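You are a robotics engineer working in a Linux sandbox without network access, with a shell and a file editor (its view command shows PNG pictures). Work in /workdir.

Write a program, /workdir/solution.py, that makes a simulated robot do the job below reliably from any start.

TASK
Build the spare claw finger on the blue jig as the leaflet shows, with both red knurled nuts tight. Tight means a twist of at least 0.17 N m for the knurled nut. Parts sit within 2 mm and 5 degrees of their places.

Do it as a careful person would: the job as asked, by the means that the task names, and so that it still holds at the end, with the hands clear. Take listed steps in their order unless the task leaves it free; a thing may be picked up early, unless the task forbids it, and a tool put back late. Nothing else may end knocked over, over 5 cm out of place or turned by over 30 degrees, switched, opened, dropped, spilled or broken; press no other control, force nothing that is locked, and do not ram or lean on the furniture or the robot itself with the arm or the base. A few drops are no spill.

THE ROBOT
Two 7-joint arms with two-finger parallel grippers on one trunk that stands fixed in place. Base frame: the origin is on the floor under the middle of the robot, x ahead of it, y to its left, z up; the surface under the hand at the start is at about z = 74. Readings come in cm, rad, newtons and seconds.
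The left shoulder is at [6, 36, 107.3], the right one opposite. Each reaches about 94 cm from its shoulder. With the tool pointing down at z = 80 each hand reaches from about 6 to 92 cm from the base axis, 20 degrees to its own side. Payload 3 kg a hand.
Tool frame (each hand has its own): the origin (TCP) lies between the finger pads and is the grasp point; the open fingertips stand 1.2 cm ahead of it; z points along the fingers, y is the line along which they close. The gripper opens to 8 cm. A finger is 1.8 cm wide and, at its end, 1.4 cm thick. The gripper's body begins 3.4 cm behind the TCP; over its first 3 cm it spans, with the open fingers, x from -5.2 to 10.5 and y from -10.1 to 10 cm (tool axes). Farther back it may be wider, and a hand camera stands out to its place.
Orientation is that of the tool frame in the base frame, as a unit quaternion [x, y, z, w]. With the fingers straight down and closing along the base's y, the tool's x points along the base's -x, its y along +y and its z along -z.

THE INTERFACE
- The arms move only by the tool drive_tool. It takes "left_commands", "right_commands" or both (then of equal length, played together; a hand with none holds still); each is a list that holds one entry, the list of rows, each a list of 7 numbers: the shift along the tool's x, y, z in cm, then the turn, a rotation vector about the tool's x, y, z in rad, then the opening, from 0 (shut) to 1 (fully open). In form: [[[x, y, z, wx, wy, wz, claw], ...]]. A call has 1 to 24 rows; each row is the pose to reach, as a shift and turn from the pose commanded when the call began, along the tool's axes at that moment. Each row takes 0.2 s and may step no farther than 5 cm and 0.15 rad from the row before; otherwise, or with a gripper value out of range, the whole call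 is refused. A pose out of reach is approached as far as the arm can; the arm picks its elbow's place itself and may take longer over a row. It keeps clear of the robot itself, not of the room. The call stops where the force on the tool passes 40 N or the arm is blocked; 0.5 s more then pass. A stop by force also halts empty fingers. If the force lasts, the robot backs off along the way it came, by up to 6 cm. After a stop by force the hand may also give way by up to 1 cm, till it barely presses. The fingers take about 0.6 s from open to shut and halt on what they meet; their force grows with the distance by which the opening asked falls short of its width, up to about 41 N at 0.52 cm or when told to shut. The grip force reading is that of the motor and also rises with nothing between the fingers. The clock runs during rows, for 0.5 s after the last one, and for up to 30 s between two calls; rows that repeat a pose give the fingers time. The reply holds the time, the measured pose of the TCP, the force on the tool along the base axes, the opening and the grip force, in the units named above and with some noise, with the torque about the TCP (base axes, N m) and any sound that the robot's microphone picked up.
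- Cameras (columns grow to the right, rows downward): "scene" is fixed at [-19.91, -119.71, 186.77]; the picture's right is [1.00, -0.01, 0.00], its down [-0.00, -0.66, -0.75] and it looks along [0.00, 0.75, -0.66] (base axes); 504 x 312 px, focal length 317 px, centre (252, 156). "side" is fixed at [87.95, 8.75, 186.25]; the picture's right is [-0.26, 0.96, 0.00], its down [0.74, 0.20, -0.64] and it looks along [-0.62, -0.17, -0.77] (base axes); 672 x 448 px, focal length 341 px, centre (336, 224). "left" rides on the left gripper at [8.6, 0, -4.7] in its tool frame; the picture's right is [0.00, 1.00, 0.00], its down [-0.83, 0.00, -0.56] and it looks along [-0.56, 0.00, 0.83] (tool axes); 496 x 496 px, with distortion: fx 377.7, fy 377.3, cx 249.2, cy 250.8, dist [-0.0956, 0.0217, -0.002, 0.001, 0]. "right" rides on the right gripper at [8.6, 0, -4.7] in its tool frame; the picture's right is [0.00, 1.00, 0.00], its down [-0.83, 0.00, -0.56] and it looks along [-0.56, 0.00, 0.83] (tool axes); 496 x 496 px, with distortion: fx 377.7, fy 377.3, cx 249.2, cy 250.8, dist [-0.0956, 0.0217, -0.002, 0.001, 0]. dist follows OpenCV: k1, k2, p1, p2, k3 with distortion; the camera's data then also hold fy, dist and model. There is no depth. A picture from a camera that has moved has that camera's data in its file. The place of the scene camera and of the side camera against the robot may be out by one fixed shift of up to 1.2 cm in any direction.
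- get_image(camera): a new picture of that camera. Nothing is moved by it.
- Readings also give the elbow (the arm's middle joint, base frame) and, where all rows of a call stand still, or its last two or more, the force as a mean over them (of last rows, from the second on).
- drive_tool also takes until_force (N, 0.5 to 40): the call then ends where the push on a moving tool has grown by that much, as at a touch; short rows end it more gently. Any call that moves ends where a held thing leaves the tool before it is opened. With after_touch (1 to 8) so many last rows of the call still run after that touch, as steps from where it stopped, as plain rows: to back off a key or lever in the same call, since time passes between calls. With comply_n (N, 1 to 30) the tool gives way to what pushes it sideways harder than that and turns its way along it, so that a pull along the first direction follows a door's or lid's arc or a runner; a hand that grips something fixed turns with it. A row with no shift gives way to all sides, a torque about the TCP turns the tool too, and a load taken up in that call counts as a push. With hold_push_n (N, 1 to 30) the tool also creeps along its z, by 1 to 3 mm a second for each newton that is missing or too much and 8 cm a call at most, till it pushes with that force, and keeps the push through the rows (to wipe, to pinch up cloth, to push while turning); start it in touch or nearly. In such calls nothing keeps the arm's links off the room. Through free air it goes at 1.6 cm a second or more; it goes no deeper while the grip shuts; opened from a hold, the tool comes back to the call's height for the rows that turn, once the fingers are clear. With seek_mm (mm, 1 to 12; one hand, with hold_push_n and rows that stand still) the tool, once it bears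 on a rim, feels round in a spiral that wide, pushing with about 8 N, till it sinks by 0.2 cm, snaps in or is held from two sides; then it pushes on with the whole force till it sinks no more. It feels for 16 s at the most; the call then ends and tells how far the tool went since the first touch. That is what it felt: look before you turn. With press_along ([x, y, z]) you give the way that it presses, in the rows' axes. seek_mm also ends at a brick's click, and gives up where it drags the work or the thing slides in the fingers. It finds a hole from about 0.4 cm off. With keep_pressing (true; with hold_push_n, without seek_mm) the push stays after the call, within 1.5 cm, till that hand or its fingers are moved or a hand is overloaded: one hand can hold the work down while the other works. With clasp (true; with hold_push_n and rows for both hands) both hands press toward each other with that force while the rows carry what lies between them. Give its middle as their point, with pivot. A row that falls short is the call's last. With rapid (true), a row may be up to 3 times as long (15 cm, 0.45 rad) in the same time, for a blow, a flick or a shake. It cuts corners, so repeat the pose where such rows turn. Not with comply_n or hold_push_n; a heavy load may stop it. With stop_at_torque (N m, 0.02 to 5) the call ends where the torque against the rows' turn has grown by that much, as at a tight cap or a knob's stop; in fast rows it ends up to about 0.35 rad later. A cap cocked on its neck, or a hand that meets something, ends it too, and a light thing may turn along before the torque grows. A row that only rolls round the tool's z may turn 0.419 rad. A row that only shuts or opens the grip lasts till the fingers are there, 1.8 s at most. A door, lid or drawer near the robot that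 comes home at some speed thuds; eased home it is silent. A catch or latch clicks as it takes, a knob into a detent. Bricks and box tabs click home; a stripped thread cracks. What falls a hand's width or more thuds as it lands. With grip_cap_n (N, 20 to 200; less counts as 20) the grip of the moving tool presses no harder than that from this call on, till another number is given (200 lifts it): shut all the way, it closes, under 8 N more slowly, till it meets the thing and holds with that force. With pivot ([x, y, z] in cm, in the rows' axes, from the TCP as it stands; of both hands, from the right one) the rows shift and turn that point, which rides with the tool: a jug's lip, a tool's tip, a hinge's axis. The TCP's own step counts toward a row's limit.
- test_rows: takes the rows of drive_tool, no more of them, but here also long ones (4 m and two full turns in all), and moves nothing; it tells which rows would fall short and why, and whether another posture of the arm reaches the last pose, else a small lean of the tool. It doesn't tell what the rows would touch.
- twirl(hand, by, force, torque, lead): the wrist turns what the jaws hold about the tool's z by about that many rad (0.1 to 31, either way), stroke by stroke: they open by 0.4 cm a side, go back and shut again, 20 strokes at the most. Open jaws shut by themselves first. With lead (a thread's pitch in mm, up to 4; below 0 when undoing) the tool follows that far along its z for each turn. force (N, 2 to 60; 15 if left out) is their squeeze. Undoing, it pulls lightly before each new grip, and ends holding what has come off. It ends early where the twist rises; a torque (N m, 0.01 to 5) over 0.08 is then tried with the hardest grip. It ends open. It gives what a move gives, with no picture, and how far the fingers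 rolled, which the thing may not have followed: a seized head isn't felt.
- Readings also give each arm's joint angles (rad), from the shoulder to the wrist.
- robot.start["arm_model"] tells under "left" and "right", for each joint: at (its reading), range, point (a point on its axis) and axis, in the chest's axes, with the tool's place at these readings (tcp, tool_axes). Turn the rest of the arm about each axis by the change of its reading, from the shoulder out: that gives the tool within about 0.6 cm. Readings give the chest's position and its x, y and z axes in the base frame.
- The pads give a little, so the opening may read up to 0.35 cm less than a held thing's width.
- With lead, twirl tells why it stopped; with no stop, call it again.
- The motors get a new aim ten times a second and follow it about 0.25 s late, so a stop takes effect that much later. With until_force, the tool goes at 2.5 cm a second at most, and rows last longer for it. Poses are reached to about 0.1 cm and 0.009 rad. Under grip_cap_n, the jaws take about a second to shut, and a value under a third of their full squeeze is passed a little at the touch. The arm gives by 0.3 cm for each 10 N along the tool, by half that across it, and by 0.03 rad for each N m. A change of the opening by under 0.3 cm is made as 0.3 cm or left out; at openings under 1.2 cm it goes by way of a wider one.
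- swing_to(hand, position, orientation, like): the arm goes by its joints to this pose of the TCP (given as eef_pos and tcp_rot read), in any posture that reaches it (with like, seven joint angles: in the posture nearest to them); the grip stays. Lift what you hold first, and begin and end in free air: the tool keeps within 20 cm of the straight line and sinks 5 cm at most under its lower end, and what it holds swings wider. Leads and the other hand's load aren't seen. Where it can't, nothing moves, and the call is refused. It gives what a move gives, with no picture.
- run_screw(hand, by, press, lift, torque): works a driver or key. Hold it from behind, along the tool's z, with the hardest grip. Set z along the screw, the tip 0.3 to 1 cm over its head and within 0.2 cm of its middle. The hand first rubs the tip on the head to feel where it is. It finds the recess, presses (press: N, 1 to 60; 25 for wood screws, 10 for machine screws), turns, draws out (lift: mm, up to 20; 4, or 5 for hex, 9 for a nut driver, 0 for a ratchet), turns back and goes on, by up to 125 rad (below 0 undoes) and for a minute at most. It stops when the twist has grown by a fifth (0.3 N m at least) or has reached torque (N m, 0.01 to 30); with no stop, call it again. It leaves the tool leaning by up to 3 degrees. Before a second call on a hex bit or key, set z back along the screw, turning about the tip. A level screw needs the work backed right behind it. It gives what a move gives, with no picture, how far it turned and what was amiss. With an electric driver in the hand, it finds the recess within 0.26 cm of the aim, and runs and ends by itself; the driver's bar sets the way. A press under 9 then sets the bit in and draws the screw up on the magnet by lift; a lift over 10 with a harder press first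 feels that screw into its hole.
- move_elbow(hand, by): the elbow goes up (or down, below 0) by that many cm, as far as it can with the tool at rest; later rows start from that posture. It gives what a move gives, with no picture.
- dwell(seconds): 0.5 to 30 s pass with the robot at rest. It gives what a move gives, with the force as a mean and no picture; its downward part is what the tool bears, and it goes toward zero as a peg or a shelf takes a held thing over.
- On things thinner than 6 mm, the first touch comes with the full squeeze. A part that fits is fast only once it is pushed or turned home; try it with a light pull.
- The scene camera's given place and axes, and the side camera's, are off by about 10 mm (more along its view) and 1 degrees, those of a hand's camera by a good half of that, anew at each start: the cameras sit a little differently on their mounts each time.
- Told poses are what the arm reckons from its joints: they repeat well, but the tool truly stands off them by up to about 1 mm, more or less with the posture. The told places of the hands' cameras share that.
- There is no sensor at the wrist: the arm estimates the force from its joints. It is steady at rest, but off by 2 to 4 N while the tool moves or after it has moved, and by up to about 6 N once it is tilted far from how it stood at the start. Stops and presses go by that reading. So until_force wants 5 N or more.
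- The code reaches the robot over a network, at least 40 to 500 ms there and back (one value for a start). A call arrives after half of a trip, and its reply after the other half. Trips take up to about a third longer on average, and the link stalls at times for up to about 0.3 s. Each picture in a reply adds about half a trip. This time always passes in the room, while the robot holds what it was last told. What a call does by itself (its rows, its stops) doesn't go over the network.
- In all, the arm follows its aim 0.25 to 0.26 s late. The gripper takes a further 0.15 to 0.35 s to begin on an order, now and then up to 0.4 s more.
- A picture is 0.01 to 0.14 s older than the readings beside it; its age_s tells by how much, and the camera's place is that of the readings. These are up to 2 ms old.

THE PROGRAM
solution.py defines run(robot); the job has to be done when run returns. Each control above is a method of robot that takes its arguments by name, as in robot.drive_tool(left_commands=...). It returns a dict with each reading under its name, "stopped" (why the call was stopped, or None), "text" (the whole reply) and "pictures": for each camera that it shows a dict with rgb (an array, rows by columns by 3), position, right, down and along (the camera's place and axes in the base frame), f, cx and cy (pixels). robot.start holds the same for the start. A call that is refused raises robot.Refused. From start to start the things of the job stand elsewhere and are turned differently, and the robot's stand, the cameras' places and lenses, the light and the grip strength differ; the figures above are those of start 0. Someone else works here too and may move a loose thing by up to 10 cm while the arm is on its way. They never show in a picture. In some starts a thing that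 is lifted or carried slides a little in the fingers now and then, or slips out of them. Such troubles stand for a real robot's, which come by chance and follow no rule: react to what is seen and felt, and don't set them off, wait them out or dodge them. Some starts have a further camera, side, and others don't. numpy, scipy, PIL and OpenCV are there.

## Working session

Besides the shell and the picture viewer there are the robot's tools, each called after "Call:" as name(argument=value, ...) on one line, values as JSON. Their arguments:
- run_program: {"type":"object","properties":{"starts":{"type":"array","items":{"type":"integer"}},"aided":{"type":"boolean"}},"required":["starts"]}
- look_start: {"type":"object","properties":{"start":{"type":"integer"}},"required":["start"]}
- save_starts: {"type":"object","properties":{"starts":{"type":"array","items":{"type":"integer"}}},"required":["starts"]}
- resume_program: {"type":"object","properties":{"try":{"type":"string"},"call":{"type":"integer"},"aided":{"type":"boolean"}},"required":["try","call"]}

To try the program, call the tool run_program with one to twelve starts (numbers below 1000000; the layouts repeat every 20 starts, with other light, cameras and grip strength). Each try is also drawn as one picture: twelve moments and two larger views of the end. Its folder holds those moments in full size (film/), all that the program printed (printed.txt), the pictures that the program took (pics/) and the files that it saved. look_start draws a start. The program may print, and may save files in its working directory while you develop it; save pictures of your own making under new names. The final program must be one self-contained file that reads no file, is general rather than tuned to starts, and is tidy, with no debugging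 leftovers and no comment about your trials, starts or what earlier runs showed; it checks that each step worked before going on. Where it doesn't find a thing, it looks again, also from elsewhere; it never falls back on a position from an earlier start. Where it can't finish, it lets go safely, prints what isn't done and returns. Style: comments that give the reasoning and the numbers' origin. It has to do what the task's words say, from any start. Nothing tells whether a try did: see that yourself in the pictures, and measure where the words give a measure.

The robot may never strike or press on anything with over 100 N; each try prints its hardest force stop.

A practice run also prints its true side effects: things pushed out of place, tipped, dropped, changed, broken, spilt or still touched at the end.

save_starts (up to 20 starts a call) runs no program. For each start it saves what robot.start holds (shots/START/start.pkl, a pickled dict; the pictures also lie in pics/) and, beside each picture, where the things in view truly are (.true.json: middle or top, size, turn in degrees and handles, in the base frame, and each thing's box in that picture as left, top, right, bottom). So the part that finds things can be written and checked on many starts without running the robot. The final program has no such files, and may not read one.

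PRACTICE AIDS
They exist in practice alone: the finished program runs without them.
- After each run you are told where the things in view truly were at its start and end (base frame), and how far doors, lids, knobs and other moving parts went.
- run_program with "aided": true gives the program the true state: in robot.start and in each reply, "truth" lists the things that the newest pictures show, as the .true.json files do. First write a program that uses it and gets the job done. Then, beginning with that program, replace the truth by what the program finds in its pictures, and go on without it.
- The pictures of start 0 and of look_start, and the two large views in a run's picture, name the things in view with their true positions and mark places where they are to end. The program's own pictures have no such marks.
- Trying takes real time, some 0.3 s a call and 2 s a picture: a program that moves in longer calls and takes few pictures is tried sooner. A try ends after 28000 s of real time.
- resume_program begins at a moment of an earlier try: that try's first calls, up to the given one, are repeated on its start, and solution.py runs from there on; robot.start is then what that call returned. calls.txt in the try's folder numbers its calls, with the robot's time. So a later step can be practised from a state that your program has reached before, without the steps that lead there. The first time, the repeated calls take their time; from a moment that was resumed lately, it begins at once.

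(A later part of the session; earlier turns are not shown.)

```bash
            if min(share, fit_plate(views[-1:], pose, reaches=(2,))[0]) < 0.4:
                self.plates = []
                raise Setback("the plate has been moved")
        tool = tool_over(pose, yaw)
        arm.settle(raised(tool, 2.0))
        if arm.feel(tool, 0.25) > 0.7:
            self.plates = []
            raise Setback("the fingers met something beside the plate")
        self.close_on(arm, "plate", pose)
        arm.go(raised(arm.pose, 1.5), stride=0.5)

        seat = placed(arm.jig, place), arm.jig[1]

        def tool_at(plate):
            axes = plate[1] @ arm.held[1].T
            return plate[0] - axes @ arm.held[0], axes

        for _ in range(3):
            # Before the jig the plain table is behind the plate in the picture.
            arm.travel(arm.aloft(tool_at((placed(seat, (-10, 0, 0)), seat[1]))), scene)
            self.inspect(arm)
            arm.travel(arm.aloft(tool_at(seat)), scene)
            if self.lower(arm, tool_at(seat), BOLT_TIP + PLATE_THICK - place[2]):
                break
        else:
            raise Setback("the plate does not go over the bolts")
        arm.let_go(1.2)
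        arm.go(raised(arm.pose, 3), stride=1)
        views = self.views_from(arm, [viewpoint(seat[0], np.radians(yaw), 21) for yaw in (-90, -20)])
        share, pose = fit_plate(views, seat, reaches=(8, 4, 2))
        trace_log("sits", "plate", share, pose[0] - seat[0], np.degrees(turn_vector(pose[1] @ seat[1].T)), views=views, seat=seat)
        return True

    def put_plate_down(self, arm):
        tool = np.r_[self.open_spot()[:2], TABLE + 1.2], upright_tool(-np.pi / 2)
        arm.travel(raised(tool, 1.5), self.scene())
        arm.feel(raised(tool, -0.5))
        arm.let_go(1.2)
        arm.go(raised(arm.pose, 3), stride=1)
        self.plates = []

    # -- the whole ----------------------------------------------------------
    def recover(self):
        """Lift both hands clear and set down what they still hold."""
        for arm in (self.left, self.right):
            arm.follow([arm.aloft(arm.pose)], stride=1)
            if arm.kind and arm.width < 0.15:
                arm.kind = arm.held = None
            if arm.kind:
                self.use(arm)
                (self.put_plate_down if arm.kind == "plate" else self.put_down)(arm)

    def insist(self, step, *arguments, rounds=3):
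        """Repeat a step till it does not return False, going on after setbacks."""
        for _ in range(rounds):
            try:
                self.recover()
                if step(*arguments) is not False:
                    return
            except (Setback, self.robot.Refused) as why:
                print("Setback:", why)
        raise Setback("too many rounds")

    def run(self):
        try:
            self.insist(self.find_the_jig)
            self.insist(self.calibrate, self.left)
            self.insist(self.calibrate, self.right)
            for kind, place in STEPS:
                self.insist(self.build_plate if kind == "plate" else self.build_part, kind, place, rounds=10)
                self.built.append((kind, (placed(self.jig, place), self.jig[1])))
                print(f"Built in: {kind}.")
        except Setback:
            print("Not done:", ", ".join(kind for kind, _ in STEPS[len(self.built):]))
        with suppress(Setback):
            self.insist(lambda: [self.park(arm) for arm in (self.left, self.right)])


def run(robot):
    Job(robot).run()
E
python - <<'E'
s=open('/workdir/src/a_head.py').read()
s=s.replace("import cv2\n","from collections import Counter\nfrom contextlib import suppress\nfrom itertools import product\n\nimport cv2\n",1)
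open('/workdir/src/a_head.py','w').write(s)
s=open('/workdir/src/i_job.py').read()
s=s.replace("PLATE_GRIP = ","PITCH = 0.1  # of the M6 thread\nSTROKE = 4.5  # of the wrist, which has 5.7 rad\nPROOF = 0.22  # N m: the 0.17 asked for, and a reserve for the noise of the reading\nPLATE_GRIP = ",1)
open('/workdir/src/i_job.py','w').write(s)
s=open('/workdir/src/d_jig.py').read()
a=s.index("    outline = [np.concatenate(column) for column in zip(*(rim(block");b=s.index("def fit_plate")
s=s[:a]+'''    share, pose = fit_board(views, (at - UP * BLOCK_TOP, axes), (8, 4, 2))
    return pose if share > 0.35 else None


'''+s[b:]
s=s.replace('def find_board(','''def fit_board(views, pose, reaches):
    """The edges of the pale blocks are the board's sharpest."""
    outline = [np.concatenate(column) for column in zip(*(rim(block, BLOCK_TOP) for block in BLOCKS))]
    return fit_edges(views, "light", outline, pose, [0.5, 0.5, 1e-4, 1e-5, 1e-5, 0.05], reaches)


def find_board(''')
open('/workdir/src/d_jig.py','w').write(s)
E
cat > /workdir/dev/debug_tail.py <<'E'


# ---- development only ----
import pickle, time
np.set_printoptions(suppress=True, precision=2, linewidth=200)
_S = dict(t=0, truth={}, log=[], job=None, cpu=0)
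_N = {'hex bolt':'bolt','black spacer':'spacer','pivot bushing':'bushing','grip roller':'roller','knurled nut':'nut','finger plate':'plate'}
def _f(a):
    if isinstance(a, tuple) and len(a) == 2 and np.shape(a[1]) == (3, 3):
        return f"{a[0]} z{a[1][:, 2]} x{np.degrees(np.arctan2(a[1][1,0],a[1][0,0])):.0f}"
    if isinstance(a, (float, np.floating)): return f"{a:.2f}"
    return str(a)[:400]
def _slim(v):
    w = object.__new__(View); w.__dict__.update(v.__dict__); w.maps = {}; w.rgb = v.rgb.astype(np.uint8); return w.__dict__
def trace_log(tag, *a, **k):
    print(f"{_S['t']:6.1f} {tag}:", *map(_f, a))
    if tag in ('locate', 'inspect', 'sits') and _S['truth']:
        T = [t for t in _S['truth'] if _N.get(t['name']) == a[0]]
        ref = a[2][0] if tag == 'locate' else k['seat'][0] if tag == 'sits' else k['view'].tool[0]
        if T:
            t = min(T, key=lambda t: np.linalg.norm(t['centre'] - ref))
            c = np.array(t['centre'])
            print('         TRUE', local(k['view'].tool, c) if tag == 'inspect' else c - ref, 'yaw', t['yaw'], 'tilt', t['tilt'])
    if k:
        k = {n: _slim(v) if n == 'view' else [_slim(w) for w in v] if n == 'views' else v for n, v in k.items()}
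        _S['log'].append((tag, a, k, _S['truth']))
def trace_jig(view, arm, job):
    jig = arm.jig
    for reach in (5, 2):
        e = jig_edges(view, jig, reach, covered=len(job.built) > 2)
        if len(e[0]) > 5: jig = nudged(jig, solve(lambda x: edge_gaps(view, view.pose, nudged(jig, x), e), [.3, .3, 1e-4, 1e-5, 1e-5, 1e-4], [reach / 2, reach / 5]))
    print('         jig shift', jig[0] - arm.jig[0], len(e[0]))
class _Spy:
    def __init__(s, r): s.r = r; s.start = r.start; s.Refused = r.Refused
    def __getattr__(s, n):
        def call(**k):
            r = getattr(s.r, n)(**k)
            _S['t'] = r.get('t', _S['t'])
            if n == 'get_image': _S['truth'] = r.get('truth', [])
            if n == 'drive_tool' and r['stopped'] and not any(x in k for x in ('until_force', 'stop_at_torque', 'seek_mm')) or 'out of reach' in r['text'] and n == 'drive_tool':
                print('   !!', r['stopped'], [l[:200] for l in r['text'].split('\n') if not l.startswith(('left_', 'right_', 'chest', 't:'))])
            snd = [l for l in r['text'].split('\n') if 'sound' in l or 'microphone' in l or 'heard' in l]
            if snd: print('   ~~', snd)
            if n == 'test_rows' and 'short' in r['text']: print('   ??', r['text'][:150])
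            return r
        return call
def run(robot):
    job = Job(_Spy(robot))
    try: job.run()
    finally:
        pickle.dump(_S['log'], open('log.pkl', 'wb')); print('cpu', round(time.process_time()))
E
cat > /workdir/dev/build.sh <<'E'
#!/bin/bash
cat /workdir/src/[a-z]_*.py > /workdir/dev/sol.py
cat /workdir/dev/sol.py /workdir/dev/debug_tail.py > /workdir/dev/sol_debug.py
[ "$1" = d ] && cp /workdir/dev/sol_debug.py /workdir/solution.py
exit 0
E
cd /workdir/dev; ./build.sh; cat > tgrip.py <<'E'
from tfit import *
rs={**pickle.load(open('/tmp/rs0.pkl','rb')),**pickle.load(open('/tmp/rs1.pkl','rb'))}
class R: start={s+k:v for s in('left','right') for k,v in(('_eef_pos',[50,-30,100]),('_tcp_rot',[0,1,0,0]),('_width',8))}
t0=time.time()
for s in range(20,40):
    V,J=views(s);job=Job(R);job.jig=(J,np.eye(3));job.board,job.clutter,P,C=rs[s];out=''
    for k,p in P:
        c=[x[5] for x in C if x[0]==k and np.linalg.norm(x[5][0]-p[0])<1.2];p=c[0] if c else p
        if p[1][2,2]>.985: p=(p[0],np.eye(3))
        job.loose.append((k,p))
    for kind,_ in STEPS:
        if kind=='plate': continue
        part=max((q for q in job.loose if q[0]==kind),key=lambda q:q[1][0][2]);sc=job.scene(without=part)
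        g=next(grips(job.right,kind,part[1],sc),None);job.loose=[q for q in job.loose if q is not part]
        tilt=np.degrees(np.arccos(part[1][1][2,2]))
        if g is None: out+=f' {kind}{tilt:.0f}:NONE';continue
        tool,op,then=g;held=(local(tool,part[1][0]),tool[1].T@part[1][1]);pts=placed(tool,hand_points(op,WIDTH[kind]))
        m=max(m for m in(.1,.2,.35,.6) if sc.room(pts,m)>.07)
        if then!=BUILD or m<.35 or tilt>10: out+=f' | {kind}{tilt:.0f}:{then.split()[0]} b{np.degrees(pitch_of(held)):.0f} t{np.degrees(np.arccos(-tool[1][2,2])):.0f} z{held[0][2]:.1f} m{m} o{op-WIDTH[kind]:.1f}'
    print(s,out)
print((time.time()-t0)/160)
E
python tgrip.py
```

```text
20  | bushing89:pass b-90 t1 z0.6 m0.6 o1.3 | nut62:stand b40 t22 z0.9 m0.35 o1.3
21  | spacer93:pass b90 t3 z0.6 m0.6 o1.3 | roller32:build b20 t12 z1.3 m0.6 o1.3 | nut50:stand b10 t40 z1.0 m0.35 o1.3
22  | roller85:stand b50 t35 z0.5 m0.6 o1.3 | nut33:stand b20 t15 z1.2 m0.35 o1.3 | nut27:stand b-0 t27 z1.3 m0.35 o1.3
23  | bolt98:pass b90 t8 z0.9 m0.35 o1.3 | bolt96:pass b90 t6 z0.9 m0.6 o1.3 | roller30:build b0 t30 z0.6 m0.6 o1.3
24  | bolt96:pass b90 t6 z0.9 m0.35 o1.3 | bushing54:pass b-78 t24 z1.0 m0.6 o1.3
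25  | bolt107:pass b90 t17 z0.8 m0.6 o1.3 | roller62:build b20 t42 z0.9 m0.6 o1.3 | nut53:stand b10 t43 z0.8 m0.35 o1.3 | nut28:stand b0 t28 z1.3 m0.6 o1.3
26  | roller122:build b-160 t38 z0.9 m0.6 o1.3
27  | bushing87:pass b-90 t3 z0.6 m0.6 o1.3 | nut61:stand b20 t41 z1.0 m0.6 o1.3
28  | nut32:stand b0 t32 z0.8 m0.6 o1.3 | nut177:pass b180 t3 z0.7 m0.35 o0.6
29  | nut83:lay b90 t7 z0.5 m0.6 o1.3 | nut26:stand b-10 t16 z1.3 m0.6 o1.3
30  | roller88:pass b90 t2 z0.4 m0.6 o1.3 | bushing91:pass b90 t1 z0.6 m0.6 o1.3 | nut178:pass b180 t2 z0.6 m0.6 o1.3
31  | bolt87:pass b90 t3 z0.5 m0.6 o1.3 | bolt100:pass b90 t10 z0.9 m0.35 o1.3 | roller26:build b-0 t26 z0.6 m0.35 o1.3
32  | roller27:build b0 t27 z1.0 m0.35 o1.3 bushing77:NONE
33  | roller28:build b0 t28 z0.9 m0.6 o1.3 | nut28:stand b-0 t28 z1.3 m0.35 o1.3
34  | roller65:build b20 t45 z0.9 m0.6 o1.3
35  | bolt98:pass b90 t8 z0.9 m0.6 o1.3 | roller86:pass b90 t4 z0.5 m0.6 o1.3 | bushing88:pass b90 t2 z0.6 m0.6 o1.3
36  | bushing89:pass b90 t1 z0.9 m0.35 o1.3
37  | nut39:stand b10 t29 z1.3 m0.6 o1.3 | nut30:stand b-0 t30 z1.3 m0.35 o1.3
38  | nut176:pass b180 t4 z0.7 m0.35 o1.3
39  | roller87:pass b90 t3 z0.4 m0.6 o1.3 | nut26:stand b0 t26 z1.3 m0.6 o1.3
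0.2777634680271149
```

```bash
cd /workdir; ls; ls src dev; wc -l src/*.py; cat dev/build.sh; cat dev/debug_tail.py
```

```text
dev
dump.py
mont.py
pics
runs
shots
solution.py
src
start0
dev:
acc.pkl
base0.py
base1.py
big.pkl
bigba.py
bigba2.py
build.sh
cal.pkl
col.py
collect1.py
crops.py
data.py
dbg.py
debug_tail.py
grey.py
maps.py
meas.py
meas2.py
mont.py
o1
o2
obs.pkl
shape.py
sol.py
sol_debug.py
t1.py
t2.py
t3.py
tcal.py
tfit.py
tgrip.py
truth.py
tsurvey.py
tsurvey2.py
vis0.py
zoomk.py

src:
a_head.py
b_view.py
c_maps.py
d_jig.py
e_parts.py
f_scene.py
g_arm.py
h_grip.py
i_job.py
   93 src/a_head.py
   77 src/b_view.py
  121 src/c_maps.py
  172 src/d_jig.py
  151 src/e_parts.py
  125 src/f_scene.py
  194 src/g_arm.py
   85 src/h_grip.py
  529 src/i_job.py
 1547 total
#!/bin/bash
cat /workdir/src/[a-z]_*.py > /workdir/dev/sol.py
cat /workdir/dev/sol.py /workdir/dev/debug_tail.py > /workdir/dev/sol_debug.py
[ "$1" = d ] && cp /workdir/dev/sol_debug.py /workdir/solution.py
exit 0


# ---- development only ----
import pickle, time
np.set_printoptions(suppress=True, precision=2, linewidth=200)
_S = dict(t=0, truth={}, log=[], job=None, cpu=0)
_N = {'hex bolt':'bolt','black spacer':'spacer','pivot bushing':'bushing','grip roller':'roller','knurled nut':'nut','finger plate':'plate'}
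def _f(a):
    if isinstance(a, tuple) and len(a) == 2 and np.shape(a[1]) == (3, 3):
        return f"{a[0]} z{a[1][:, 2]} x{np.degrees(np.arctan2(a[1][1,0],a[1][0,0])):.0f}"
    if isinstance(a, (float, np.floating)): return f"{a:.2f}"
    return str(a)[:400]
def _slim(v):
    w = object.__new__(View); w.__dict__.update(v.__dict__); w.maps = {}; w.rgb = v.rgb.astype(np.uint8); return w.__dict__
def trace_log(tag, *a, **k):
    print(f"{_S['t']:6.1f} {tag}:", *map(_f, a))
    if tag in ('locate', 'inspect', 'sits') and _S['truth']:
        T = [t for t in _S['truth'] if _N.get(t['name']) == a[0]]
        ref = a[2][0] if tag == 'locate' else k['seat'][0] if tag == 'sits' else k['view'].tool[0]
        if T:
            t = min(T, key=lambda t: np.linalg.norm(t['centre'] - ref))
            c = np.array(t['centre'])
            print('         TRUE', local(k['view'].tool, c) if tag == 'inspect' else c - ref, 'yaw', t['yaw'], 'tilt', t['tilt'])
    if k:
        k = {n: _slim(v) if n == 'view' else [_slim(w) for w in v] if n == 'views' else v for n, v in k.items()}
        _S['log'].append((tag, a, k, _S['truth']))
def trace_jig(view, arm, job):
    jig = arm.jig
    for reach in (5, 2):
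        e = jig_edges(view, jig, reach, covered=len(job.built) > 2)
        if len(e[0]) > 5: jig = nudged(jig, solve(lambda x: edge_gaps(view, view.pose, nudged(jig, x), e), [.3, .3, 1e-4, 1e-5, 1e-5, 1e-4], [reach / 2, reach / 5]))
    print('         jig shift', jig[0] - arm.jig[0], len(e[0]))
class _Spy:
    def __init__(s, r): s.r = r; s.start = r.start; s.Refused = r.Refused
    def __getattr__(s, n):
        def call(**k):
            r = getattr(s.r, n)(**k)
            _S['t'] = r.get('t', _S['t'])
            if n == 'get_image': _S['truth'] = r.get('truth', [])
            if n == 'drive_tool' and r['stopped'] and not any(x in k for x in ('until_force', 'stop_at_torque', 'seek_mm')) or 'out of reach' in r['text'] and n == 'drive_tool':
                print('   !!', r['stopped'], [l[:200] for l in r['text'].split('\n') if not l.startswith(('left_', 'right_', 'chest', 't:'))])
            snd = [l for l in r['text'].split('\n') if 'sound' in l or 'microphone' in l or 'heard' in l]
            if snd: print('   ~~', snd)
            if n == 'test_rows' and 'short' in r['text']: print('   ??', r['text'][:150])
            return r
        return call
def run(robot):
    job = Job(_Spy(robot))
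    try: job.run()
    finally:
        pickle.dump(_S['log'], open('log.pkl', 'wb')); print('cpu', round(time.process_time()))
```

```bash
cd /workdir; cat src/a_head.py src/b_view.py src/c_maps.py
```

```text
from collections import Counter
from contextlib import suppress
from itertools import product

import cv2
import numpy as np
from scipy.spatial.transform import Rotation

# ---------------------------------------------------------------------------
# Geometry. Lengths are in cm, angles in rad. A pose is (position, rotation).
# ---------------------------------------------------------------------------
UP = np.array([0.0, 0.0, 1.0])
DOWN = np.diag([-1.0, 1.0, -1.0])  # the tool with its fingers straight down
TABLE = 74.0

# A hand camera's nominal place in its tool frame (columns: right, down, along).
CAMERA_AT = np.array([8.6, 0.0, -4.73])
CAMERA_AXES = np.array([[0, 1, 0], [-0.827, 0, -0.562], [-0.562, 0, 0.827]]).T

# The jig, measured in hand-camera pictures. Its frame lies on the table under
# its middle, with y along its length. Outlines run clockwise seen from above.
JIG_TOP = 1.0
JIG_BLUE = np.array([(-4.485, -10.98), (-4.485, 10.98), (4.485, 10.98), (4.485, -10.98)])
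JIG_YELLOW = np.array([
    (-3.33, -7.293), (-2.956, -5.584), (0.192, -5.584), (0.007, 4.307),
    (-3.63, 7.527), (-3.176, 10.0), (-1.124, 10.234), (2.62, 6.495),
    (2.406, 4.416), (2.41, -8.271), (1.497, -9.414), (0.141, -9.412)])
POST_TOP = 2.4
SOCKETS = np.array([(0.8, -7.6), (1.0, 5.7)])
ROLLER_POST, BUSHING_POST = np.array([(-1.6, -6.9), (-1.8, 8.5)])

# A plate, in the frame that the jig has when the plate lies on it, with z = 0 on its upper face.
PLATE = np.array([
    (-3.1, -7.2), (-2.8, -5.8), (0.4, -5.8), (0.2, 4.4), (-3.4, 7.6), (-3.0, 9.8),
    (-1.2, 10.0), (2.4, 6.4), (2.2, 4.4), (2.2, -8.2), (1.4, -9.2), (0.2, -9.2)])
PLATE_THICK = 0.4


def box(x0, x1, y0, y1):
    return np.array([(x0, y0), (x0, y1), (x1, y1), (x1, y0)], float)


# The board on and round which the small parts lie, with its two pale blocks and two pegs.
BOARD, BOARD_TOP = box(-9.1, 9.1, -9.1, 9.1), 1.1
BLOCKS, BLOCK_TOP = [box(-1.7, 1.7, -2.7, 8.3), box(4.3, 7.3, -2.7, 8.3)], 1.7
PEGS, PEG_TOP = np.array([(0, -5.6), (5.8, -5.6)]), 2.3


def turn(vector):
    return Rotation.from_rotvec(vector).as_matrix()


def turn_vector(rotation):
    return Rotation.from_matrix(rotation).as_rotvec()


def yawed(angle):
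    return turn(UP * angle)


def unit(vector):
    return vector / (np.linalg.norm(vector, axis=-1, keepdims=True) + 1e-12)


def lifted(xy, z):
    xy = np.asarray(xy, float)
    return np.concatenate([xy, np.full(xy.shape[:-1] + (1,), z)], -1)


def placed(pose, points):
    """Points given in the pose's frame, in the frame that the pose is given in."""
    return np.asarray(points) @ pose[1].T + pose[0]


def local(pose, points):
    return (np.asarray(points) - pose[0]) @ pose[1]


def nudged(pose, step):
    """The pose after a shift (step[:3]) and a turn (step[3:]) in its own axes."""
    return pose[0] + pose[1] @ step[:3], pose[1] @ turn(step[3:6])


def rim(polygon, z, spacing=0.3):
    """Points along a clockwise polygon, clear of its corners, and their outward normals."""
    points, normals = [], []
    for a, b in zip(polygon, np.roll(polygon, -1, 0)):
        length = np.linalg.norm(b - a)
        along = (b - a) / length
        for s in np.linspace(0.25, length - 0.25, max(2, int(length / spacing))):
            points.append(a + s * along)
            normals.append((-along[1], along[0]))
    return lifted(points, z), lifted(normals, 0)


# ---------------------------------------------------------------------------
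# Pictures
# ---------------------------------------------------------------------------
class View:
    """A hand-camera picture with the pose of the camera and of the tool."""

    def __init__(self, picture, mount, opening):
        self.rgb = picture["rgb"].astype(np.float32)
        self.focal = np.array([picture["f"], picture.get("fy", picture["f"])])
        self.centre = np.array([picture["cx"], picture["cy"]])
        self.dist = np.array(picture.get("dist", np.zeros(5)), float)
        axes = np.array([picture["right"], picture["down"], picture["along"]]).T
        self.told = np.array(picture["position"], float), turn(turn_vector(axes))
        tool_axes = self.told[1] @ turn(turn_vector(CAMERA_AXES)).T
        self.tool = self.told[0] - tool_axes @ CAMERA_AT, tool_axes
        self.pose = nudged(self.told, mount)
        self.opening = opening
        self.maps = {}

    def project(self, points, pose=None):
        q = local(pose or self.pose, points)
        depth = np.maximum(q[..., 2], 0.1)
        x, y = q[..., 0] / depth, q[..., 1] / depth
        k1, k2, p1, p2 = self.dist[:4]
        r2 = np.minimum(x * x + y * y, 2)  # the lens model holds only near the picture
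        radial = 1 + k1 * r2 + k2 * r2 * r2
        bent = np.stack([x * radial + 2 * p1 * x * y + p2 * (r2 + 2 * x * x),
                         y * radial + 2 * p2 * x * y + p1 * (r2 + 2 * y * y)], -1)
        return bent * self.focal + self.centre

    def rays(self, pixels):
        """Unit directions, in the base frame, in which these pixels look."""
        xy = ((np.asarray(pixels, float) - self.centre) / self.focal).reshape(-1, 1, 2)
        xy = cv2.undistortPoints(xy, np.eye(3), self.dist).reshape(-1, 2)
        return unit(lifted(xy, 1) @ self.pose[1].T)

    def on_plane(self, pixels, z):
        rays = self.rays(pixels)
        return self.pose[0] + rays * ((z - self.pose[0][2]) / np.minimum(rays[:, 2:], -0.02))

    def __getitem__(self, name):
        if name not in self.maps:
            self.maps[name] = MAPS[name](self).astype(np.float32)
        return self.maps[name]


def sample(image, pixels, outside=None):
    """Bilinear samples of an image at an array of pixel places."""
    grid = np.asarray(pixels, np.float32)
    if grid.size == 0:
        return np.zeros(grid.shape[:-1])
    flat = grid.reshape(-1, grid.shape[-2], 2)
    border = cv2.BORDER_REPLICATE if outside is None else cv2.BORDER_CONSTANT
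    values = cv2.remap(image, flat, None, cv2.INTER_LINEAR, borderMode=border, borderValue=outside or 0)
    return values.reshape(grid.shape[:-1] + image.shape[2:])


def trace(view, name, points, normals, reach, least, along=None):
    """Where the map `name` falls off fastest near a model's edge points.

    Returns which points have such an edge, its pixels and its normals in the picture.
    """
    pixels = view.project(points)
    tangent = view.project(points + 0.01 * (np.cross(UP, normals) if along is None else along)) - pixels
    across = unit(tangent[:, ::-1] * (1, -1))
    across *= np.sign(((view.project(points + 0.01 * normals) - pixels) * across).sum(1))[:, None]
    steps = np.arange(-reach - 2, reach + 2.1, 0.5)
    line = pixels[:, None] + across[:, None] * steps[:, None]
    profile = sample(view[name], line)
    fall, steps = profile[:, :-2] - profile[:, 2:], steps[1:-1]
    best = fall[:, 3:-3].argmax(1) + 3
    height = fall[np.arange(len(fall)), best]
    weight = np.clip(fall - 0.25 * height[:, None], 0, None) * (abs(steps - steps[best, None]) <= 2)
    found = pixels + across * ((weight @ steps) / (weight.sum(1) + 1e-9))[:, None]
    return (height > least) & (sample(view["clear"], found, 0) > 0.99), found, across


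def finger_pieces(opening):
    """Corners of the convex pieces of both fingers in the tool frame.

    The pad is 1.8 wide, 1.4 thick at its end and rounded there; behind it the
    finger slants outward to the gripper's body.
    """
    tip = [(0.5, 0, 1.4, 1.2), (0.9, 0, 1.4, 0.8), (0.9, 0, 1.6, -0.7)]
    shank = [(0.95, 0.9, 1.8, -0.7), (1.05, 1.3, 2.7, -3.0), (1.05, 1.3, 2.7, -3.6)]
    return [np.array([(sx * x, side * (opening / 2 + y), z)
                      for x, inner, outer, z in piece for y in (inner, outer) for sx in (-1, 1)])
            for side in (-1, 1) for piece in (tip, shank)]


def clear_map(view, margin=3):
    """1 where the picture shows the room, 0 at its border and on the own fingers."""
    clear = np.zeros(view.rgb.shape[:2], np.uint8)
    clear[3:-3, 3:-3] = 1
    for piece in finger_pieces(view.opening):
        hull = cv2.convexHull(view.project(placed(view.tool, piece)).round().astype(np.int32))
        cv2.fillConvexPoly(clear, hull, 0)
        cv2.polylines(clear, [hull], True, 0, 2 * margin)
    return clear


def blue_map(view):
    red, _, blue = view.rgb.transpose(2, 0, 1)
    return blue - red


def yellow_map(view):
    red, green, blue = view.rgb.transpose(2, 0, 1)
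    return (red + green) / 2 - blue


def jig_map(view):
    """+1 on the jig's blue, -1 on its yellow, 0 elsewhere."""
    red, green, blue = cv2.blur(view.rgb, (3, 3)).transpose(2, 0, 1) + 4
    return 1.0 * ((blue > 1.3 * red) & (blue > 1.1 * green)) - ((blue < 0.4 * green) & (green > 0.7 * red))


def ramp(values, low, high):
    return np.clip((values - low) / (high - low), 0, 1)


def tone_map(view):
    """Per pixel: greyness, hue and brightness.

    Table and boards are all of wood, whose blue-to-red ratio lies on one line
    over brightness. Greyness is the height above that line, so it does not
    depend on the light or the camera's cast. Hue is 0 for red, 1 for yellow.
    """
    red, green, blue = cv2.GaussianBlur(view.rgb, (0, 0), 0.6).transpose(2, 0, 1) + 6
    ratio, hue = blue / red, (green - blue) / np.maximum(red - blue, 4)
    wood = (view["clear"] > 0) & (ratio > 0.25) & (ratio < 0.8) & (hue > 0.35) & (red > 50)
    # Two made-up points on the usual line keep the fit sound where little wood shows.
    line = np.polyfit(np.r_[red[wood][::7], [60, 220] * 50], np.r_[ratio[wood][::7], [0.42, 0.66] * 50], 1)
    return np.dstack([ratio - np.polyval(line, red), hue, np.maximum(red - 0.6 * blue, 0.45 * blue)])


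def vivid_map(low, high):
    def vivid(view):
        grey, hue, bright = view["tone"].transpose(2, 0, 1)
        return (ramp(grey, -0.08, -0.2) * ramp(hue, low - 0.04, low + 0.04)
                * ramp(hue, high + 0.04, high - 0.04) * ramp(bright, 22, 38))
    return vivid


def nut_map(view):
    """Red, but for the bore: a spot much darker than the red that encloses it."""
    red = vivid_map(-0.3, 0.16)(view)
    bright = red * view["tone"][..., 2]
    around = cv2.morphologyEx(bright, cv2.MORPH_CLOSE, cv2.getStructuringElement(cv2.MORPH_ELLIPSE, (25, 25)))
    return red * ramp(view["tone"][..., 2] / (around + 1), 0.5, 0.7)


def near_blue(view, size):
    return cv2.dilate(np.uint8((view["tone"][..., 0] > 0.9) & (view["tone"][..., 2] > 25)), np.ones((size, size))) > 0


def brass_map(view):
    """Glints, and yellow that may be the jig's, tell nothing."""
    grey, hue, _ = view["tone"].transpose(2, 0, 1)
    unsure = (near_blue(view, 61) & (hue > 0.75) & (grey < 0)) | ((view.rgb[..., 1] > 240) & (hue > 0.75))
    return np.where(unsure, np.nan, vivid_map(0.33, 1.0)(view))


def steel_map(view):
    grey, _, bright = view["tone"].transpose(2, 0, 1)
    # Where the jig's blue blurs into wood or yellow, a grey seam arises.
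    seam = near_blue(view, 7) & (grey < 0.9)
    return np.where(seam, np.nan, ramp(grey, 0.05, 0.2) * ramp(bright, 18, 28) * (grey < 0.9))


def dark_map(view):
    grey, _, bright = view["tone"].transpose(2, 0, 1)
    return ramp(bright - 60 * np.clip(grey, 0, 0.35), 36, 18)


def brown_map(view):
    """1 on wood that is redder than the table, -1 on other wood."""
    hue, wood = view["tone"][..., 1], 1 - view["foreign"]
    table = np.percentile(hue[wood > 0], 70) if wood.any() else 0
    return wood * (2 * ramp(table - hue, 0.05, 0.15) - 1)


def plate_map(view):
    grey, _, bright = view["tone"].transpose(2, 0, 1)
    return 100 * ramp(grey, 0.02, 0.3) * ramp(grey, 0.9, 0.6) * ramp(bright, 20, 45)


def foreign_map(view):
    """1 on all that is not wood."""
    return abs(view["tone"][..., 0]) > 0.12


MAPS = {"clear": clear_map, "blue": blue_map, "yellow": yellow_map, "jig": jig_map, "tone": tone_map,
        "brown": brown_map, "light": lambda view: view.rgb[..., 1], "plate": plate_map, "foreign": foreign_map,
        "bolt": steel_map, "spacer": dark_map, "nut": nut_map,
        "roller": vivid_map(0.1, 0.45), "bushing": brass_map}
```

```bash
cd /workdir; cat src/g_arm.py src/h_grip.py
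```

```text
# ---------------------------------------------------------------------------
# The arms
# ---------------------------------------------------------------------------
CRUISE = TABLE + 7.6  # on its way nothing of a hand is lower: a nut on a bolt's tip stands 7.3 high
TOUCH = 6  # N; the force estimate is off by up to 4 N


class Setback(Exception):
    """Something did not go as planned; the step is to be tried again."""


def lattice(xs, ys, zs):
    return np.stack(np.meshgrid(xs, ys, zs), -1).reshape(-1, 3)


# Points on the gripper's body, the box behind it, the camera's stalk and the wrist, 3 mm too big.
BODY = np.concatenate([
    lattice(np.linspace(-2.3, 2.3, 7), np.linspace(-10.4, 10.4, 28), [-3.2]),
    lattice([-3, 3], np.linspace(-10.4, 10.4, 12), [-6, -9]),
    lattice(np.linspace(-5.5, -2.9, 4), np.linspace(-1.9, 1.9, 6), [-4.4]),
    lattice([-5.5], np.linspace(-1.9, 1.9, 6), np.linspace(-5, -9, 6)),
    lattice(np.linspace(3, 9.6, 10), np.linspace(-2.5, 2.5, 8), [-3.2]),
    lattice([10.8], np.linspace(-2.5, 2.5, 8), [-5, -7, -9]),
    *(lifted(CIRCLE[::2] * radius, z) for radius, z in ((5.5, -11), (6, -15), (9, -21), (9, -28)))])


def hand_points(opening, width=None):
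    """Points on the hand, in the tool frame; with `width`, on all that the fingers pass in shutting to it."""
    inner = (opening if width is None else width) / 2
    levels = ((1.2, 0.55, 1.4), (0.85, 0.9, 1.4), (0.3, 0.9, 1.5), (-0.3, 0.9, 1.7),
              (-1.0, 1.0, 1.95), (-1.8, 1.05, 2.3), (-2.6, 1.05, 2.7))  # z, half width, thickness
    return np.concatenate([BODY] + [
        lattice(np.linspace(-half, half, 5), side * np.linspace(inner, opening / 2 + thick, 6), [z])
        for side in (-1, 1) for z, half, thick in levels])


def upright_tool(yaw, pitch=0.0):
    """Fingers down, turned by yaw (0: the camera toward the robot), then pitched about the line of closing."""
    return yawed(yaw) @ DOWN @ turn([0, pitch, 0])


def backed(pose, by):
    return pose[0] - pose[1][:, 2] * by, pose[1]


def raised(pose, by):
    return pose[0] + UP * by, pose[1]


def wrapped(angle, period=2 * np.pi):
    return (angle + period / 2) % period - period / 2


class Arm:
    def __init__(self, robot, side):
        self.robot, self.side, self.sign = robot, side, 1 if side == "left" else -1
        self.read(robot.start)
        self.opening = self.width
        self.mount = np.zeros(6)  # how the camera sits off its told place
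        self.jig = None  # the jig's pose as this arm reckons it
        self.kind, self.held = None, None  # what it holds, and its pose in the tool frame

    def read(self, reply):
        self.pose = (np.array(reply[self.side + "_eef_pos"], float),
                     Rotation.from_quat(reply[self.side + "_tcp_rot"]).as_matrix())
        self.width = reply[self.side + "_width"]
        return reply

    def look(self):
        return View(self.robot.get_image(camera=self.side)["pictures"][self.side], self.mount, self.width)

    def drive(self, steps, **options):
        rows = [[*map(float, step), self.opening / 8] for step in steps]
        return self.read(self.robot.drive_tool(**{self.side + "_commands": [rows]}, **options))

    def set_fingers(self, opening, **options):
        self.opening = float(np.clip(opening, 0, 8))
        self.drive([np.zeros(6)], **options)

    def let_go(self, by=1.0):
        self.set_fingers(self.width + by)
        self.kind = self.held = None

    def points(self):
        """Points on the hand and on what it holds, in the tool frame."""
        if self.kind is None:
            return hand_points(max(self.opening, self.width))
        return np.concatenate([hand_points(self.width), placed(self.held, corners_of(self.kind))])

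    def middle_yaw(self, position):
        """The yaw at which the last joint is in the middle of its range of +-2.87 rad."""
        return np.arctan2(position[1] - 36 * self.sign, position[0] - 6) - self.sign * np.pi / 4

    def angles(self, pose):
        """The pose as position, lean and yaw. Moving these evenly never winds the wrist past its end."""
        lean = pointing(-pose[1][:, 2])
        middle = self.middle_yaw(pose[0])
        yaw = middle + wrapped(turn_vector(lean.T @ pose[1] @ DOWN)[2] - middle)
        return np.r_[pose[0], turn_vector(lean)[:2], yaw]

    def wrist_allows(self, pose):
        return abs(self.angles(pose)[5] - self.middle_yaw(pose[0])) < 2.6

    def path(self, stops, stride=4.0):
        """Poses, one a row, from the present one through the stops. Corners are held for a row."""
        poses, here = [], self.angles(self.pose)
        for there in map(self.angles, stops):
            way = there - here
            count = int(max(np.linalg.norm(way[:3]) / stride, np.linalg.norm(way[3:]) / 0.115)) + 1
            poses += poses[-1:]
            poses += [(a[:3], turn([*a[3:5], 0]) @ upright_tool(a[5])) for a in np.linspace(here, there, count + 1)[1:]]
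            here = there
        return poses

    def steps(self, poses):
        """The poses as shifts and turns from the present one; turns count on past half a circle."""
        steps = [np.zeros(6)]
        for position, axes in poses:
            short = turn_vector(self.pose[1].T @ axes)
            steps.append(np.r_[local(self.pose, position), min(
                short, short - 2 * np.pi * unit(short), key=lambda v: np.linalg.norm(v - steps[-1][3:]))])
        return steps[1:]

    def off(self, pose):
        return np.linalg.norm(pose[0] - self.pose[0]), np.linalg.norm(turn_vector(self.pose[1].T @ pose[1]))

    def reaches(self, stops):
        steps = self.steps(self.path(stops))
        rows = [[*map(float, steps[i]), self.opening / 8] for i in np.linspace(0, len(steps) - 1, 20).astype(int)]
        try:
            return "would fall short" not in self.robot.test_rows(**{self.side + "_commands": [rows]})["text"]
        except self.robot.Refused:
            return False

    def follow(self, stops, stride=4.0, **options):
        """Go through the stops; False if the arm was stopped or fell short."""
        poses = self.path(stops, stride)
        for first in range(0, len(poses), 24):
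            reply = self.drive(self.steps(poses[first:first + 24]), **options)
            distance, angle = self.off(poses[first:first + 24][-1])
            if reply["stopped"] or distance > 0.7 or angle > 0.03:
                return False
        return True

    def go(self, *stops, stride=4.0):
        if not self.follow(stops, stride):
            raise Setback(f"the {self.side} hand did not get where it was sent")

    def settle(self, pose):
        """Go to a pose near by as exactly as the arm can: to about 0.5 mm and 6 mrad."""
        for _ in range(4):
            distance, angle = self.off(pose)
            if distance < 0.065 and angle < 0.007:
                break
            self.go(pose, stride=1.5)

    def feel(self, pose, stride=0.15):
        """Go slowly toward the pose and stop at a touch. Returns how far the tool is from it then."""
        self.follow([pose], stride, until_force=TOUCH)
        return self.off(pose)[0]

    def aloft(self, pose, floor=CRUISE):
        return raised(pose, max(0, floor - placed(pose, self.points())[:, 2].min()))

    def route(self, goal, scene):
        """Stops that lead up, across and down to the goal clear of all things, or None."""
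        for extra, back in ((0, 0), (2.5, 0), (2.5, 6), (6, 12)):
            ends = [self.aloft(pose, CRUISE + extra) for pose in (self.pose, goal)]
            # The clutter stands behind the work, so a detour leads toward the robot.
            stops = ends[:1] + [(at - (back, 0, 0), axes) for at, axes in ends if back] + ends[1:]
            stops = [pose for pose in stops if max(self.off(pose)) > 0.02 or pose is stops[-1]]
            points, lift = self.points(), len(self.path(ends[:1]))
            if scene is None or all(scene.room(placed(pose, points), 0.35) > 0.2
                                    for pose in self.path(stops)[lift::2]):
                return stops + ([goal] if goal[0][2] < stops[-1][0][2] - 0.02 else [])
        return None

    def travel(self, goal, scene):
        stops = self.route(goal, scene)
        if stops is None:
            raise Setback(f"the {self.side} hand has no clear way")
        self.go(*stops)

    def can_travel(self, goal, scene, *further):
        stops = self.wrist_allows(goal) and self.route(goal, scene)
        return bool(stops) and self.reaches(stops + list(further))


def viewpoint(target, yaw, distance, pitch=0.0):
    """The tool pose from which the target is in the middle of the picture."""
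    axes = upright_tool(yaw, pitch)
    return np.asarray(target) - axes @ (CAMERA_AT + CAMERA_AXES[:, 2] * distance), axes


# ---------------------------------------------------------------------------
# Choosing a grip
# ---------------------------------------------------------------------------
# The line of closing always crosses the part's axis. A grip's pitch is the angle by which
# the part's top is turned from the palm toward the side without the camera.
WIDTH = {"bolt": 0.6, "spacer": 1.3, "roller": 2.2, "bushing": 1.6, "nut": 2.3, "plate": 1.9}
# How far a part may lean as it is let go and still come to stand, from its foot's size and its height.
MAY_LEAN = {"bolt": 8, "spacer": 15, "roller": 36, "bushing": 8, "nut": 30}
# What is done with the part next, and the cost of that.
BUILD, STAND, PASS, SHIFT = "build it in", "stand it up", "pass it over", "lay it in the open"
COST = {BUILD: 0, STAND: 3, PASS: 5, SHIFT: 10}


def corners_of(kind):
    if kind == "plate":
        return np.concatenate([lifted(PLATE, 0), rim(PLATE, -PLATE_THICK, 0.7)[0]])
    return np.concatenate(part_hulls(kind))


def pitch_of(held):
    return np.arctan2(-held[1][0, 2], -held[1][2, 2])


def holds(kind, standing):
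    """Ways to hold a part: (pitch in degrees, the held point on its axis, that point's z in the tool, next, cost)."""
    lean = MAY_LEAN[kind]
    # From above, the fingertips have to end over the part's foot; a deeper grip is the firmer one.
    points = {"bolt": (1.05,), "nut": (0.35, 0.6, 0.85)}.get(kind, (0.15, 0.5, 0.9))
    for pitch in (0, 10, -10, 20, -20, 30, -30, 40, -40, 50, -50, -60, -70):
        # The hand can lean 22 degrees toward its camera and 40 away from it before it meets the table.
        if -40 - lean <= pitch <= 22 + lean:
            exact = kind in ("bolt", "nut")
            then = BUILD if (standing and pitch == 0 if exact else abs(pitch) <= 20) else STAND
            for rank, point in enumerate(points):
                yield pitch, point, 0.45, then, 0.8 * rank + abs(pitch) / 30
    for rank, z in enumerate((0.45, 0.6, 0.75, 0.9)):
        if kind == "nut":
            for pitch in (180, 165, 195, 150, 135, 120):
                yield pitch, 0.25, z, PASS, 0.5 * rank + abs(pitch - 180) / 60
        else:
            # From the side, the top has to stick out far enough for the other hand.
            for extra, point in enumerate((-0.7, -0.35) if kind == "bolt" else (-1.1,)):
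                for pitch in (90, 102):
                    yield pitch, point, z, PASS, 0.5 * rank + extra + (pitch - 90) / 20
        for point in {"bolt": (0, 0.7, 1.4, 2.0), "nut": (0.25,)}.get(kind, (0, 0.6, -0.6, 1.1)):
            for pitch in (90, -90, 65, -65, 115, -115):
                yield pitch, point, z, SHIFT, 0.5 * rank + abs(abs(pitch) - 90) / 30


def grips(arm, kind, pose, scene):
    """Grips that keep clear of everything, best first: (tool pose, opening, what is done next)."""
    centre, axis = pose[0], pose[1][:, 2]
    standing, found = axis[2] > 0.999, []
    clouds = [(WIDTH[kind] + gap, hand_points(WIDTH[kind] + gap, WIDTH[kind]), cost)
              for gap, cost in ((1.3, 0), (0.9, 0.5), (0.6, 1.5))]
    for top in (axis,) if kind in ("bolt", "nut") else (axis, -axis):
        frames = [pointing(top) @ yawed(np.arctan2(top[1], top[0]) + roll) for roll in ANGLES]
        for pitch, point, z, then, cost in holds(kind, standing):
            held_so = upright_tool(0, -np.radians(pitch))
            for axes in (frame @ held_so for frame in frames):
                if axes[2, 2] > -0.7:
                    continue
                tool = centre + top * point - axes[:, 2] * z, axes
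                # Leaning costs, sideways most; so does a long turn of the wrist to the yaw of building in.
                base = (COST[then] + cost + 2 * (1 + axes[2, 2]) + 3 * abs(axes[2, 1])
                        + 0.15 * (1 - axes[0, 0]))
                for opening, cloud, narrow in clouds:
                    points = placed(tool, cloud)
                    for margin, tight in ((0.6, 0), (0.35, 0.7), (0.2, 2), (0.1, 5)):
                        room = scene.room(points, margin)
                        if room > 0.07:
                            found.append((base + narrow + tight + 3 * max(0, 0.25 - room), tool, opening, cloud, then))
                            break
    for _, tool, opening, cloud, then in sorted(found, key=lambda grip: grip[0]):
        if arm.wrist_allows(tool) and all(scene.room(placed(backed(tool, by), cloud), 0.2) > 0.1 for by in (1, 2.2, 3.5)):
            yield tool, opening, then


def tool_for(held, centre, yaw, lean=0.0):
    """The tool pose that puts the held part's middle at `centre`, upright but for `lean`."""
    pitch = pitch_of(held)
    axes = upright_tool(yaw, -pitch + np.sign(pitch) * lean)
    return centre - axes @ held[0], axes
```

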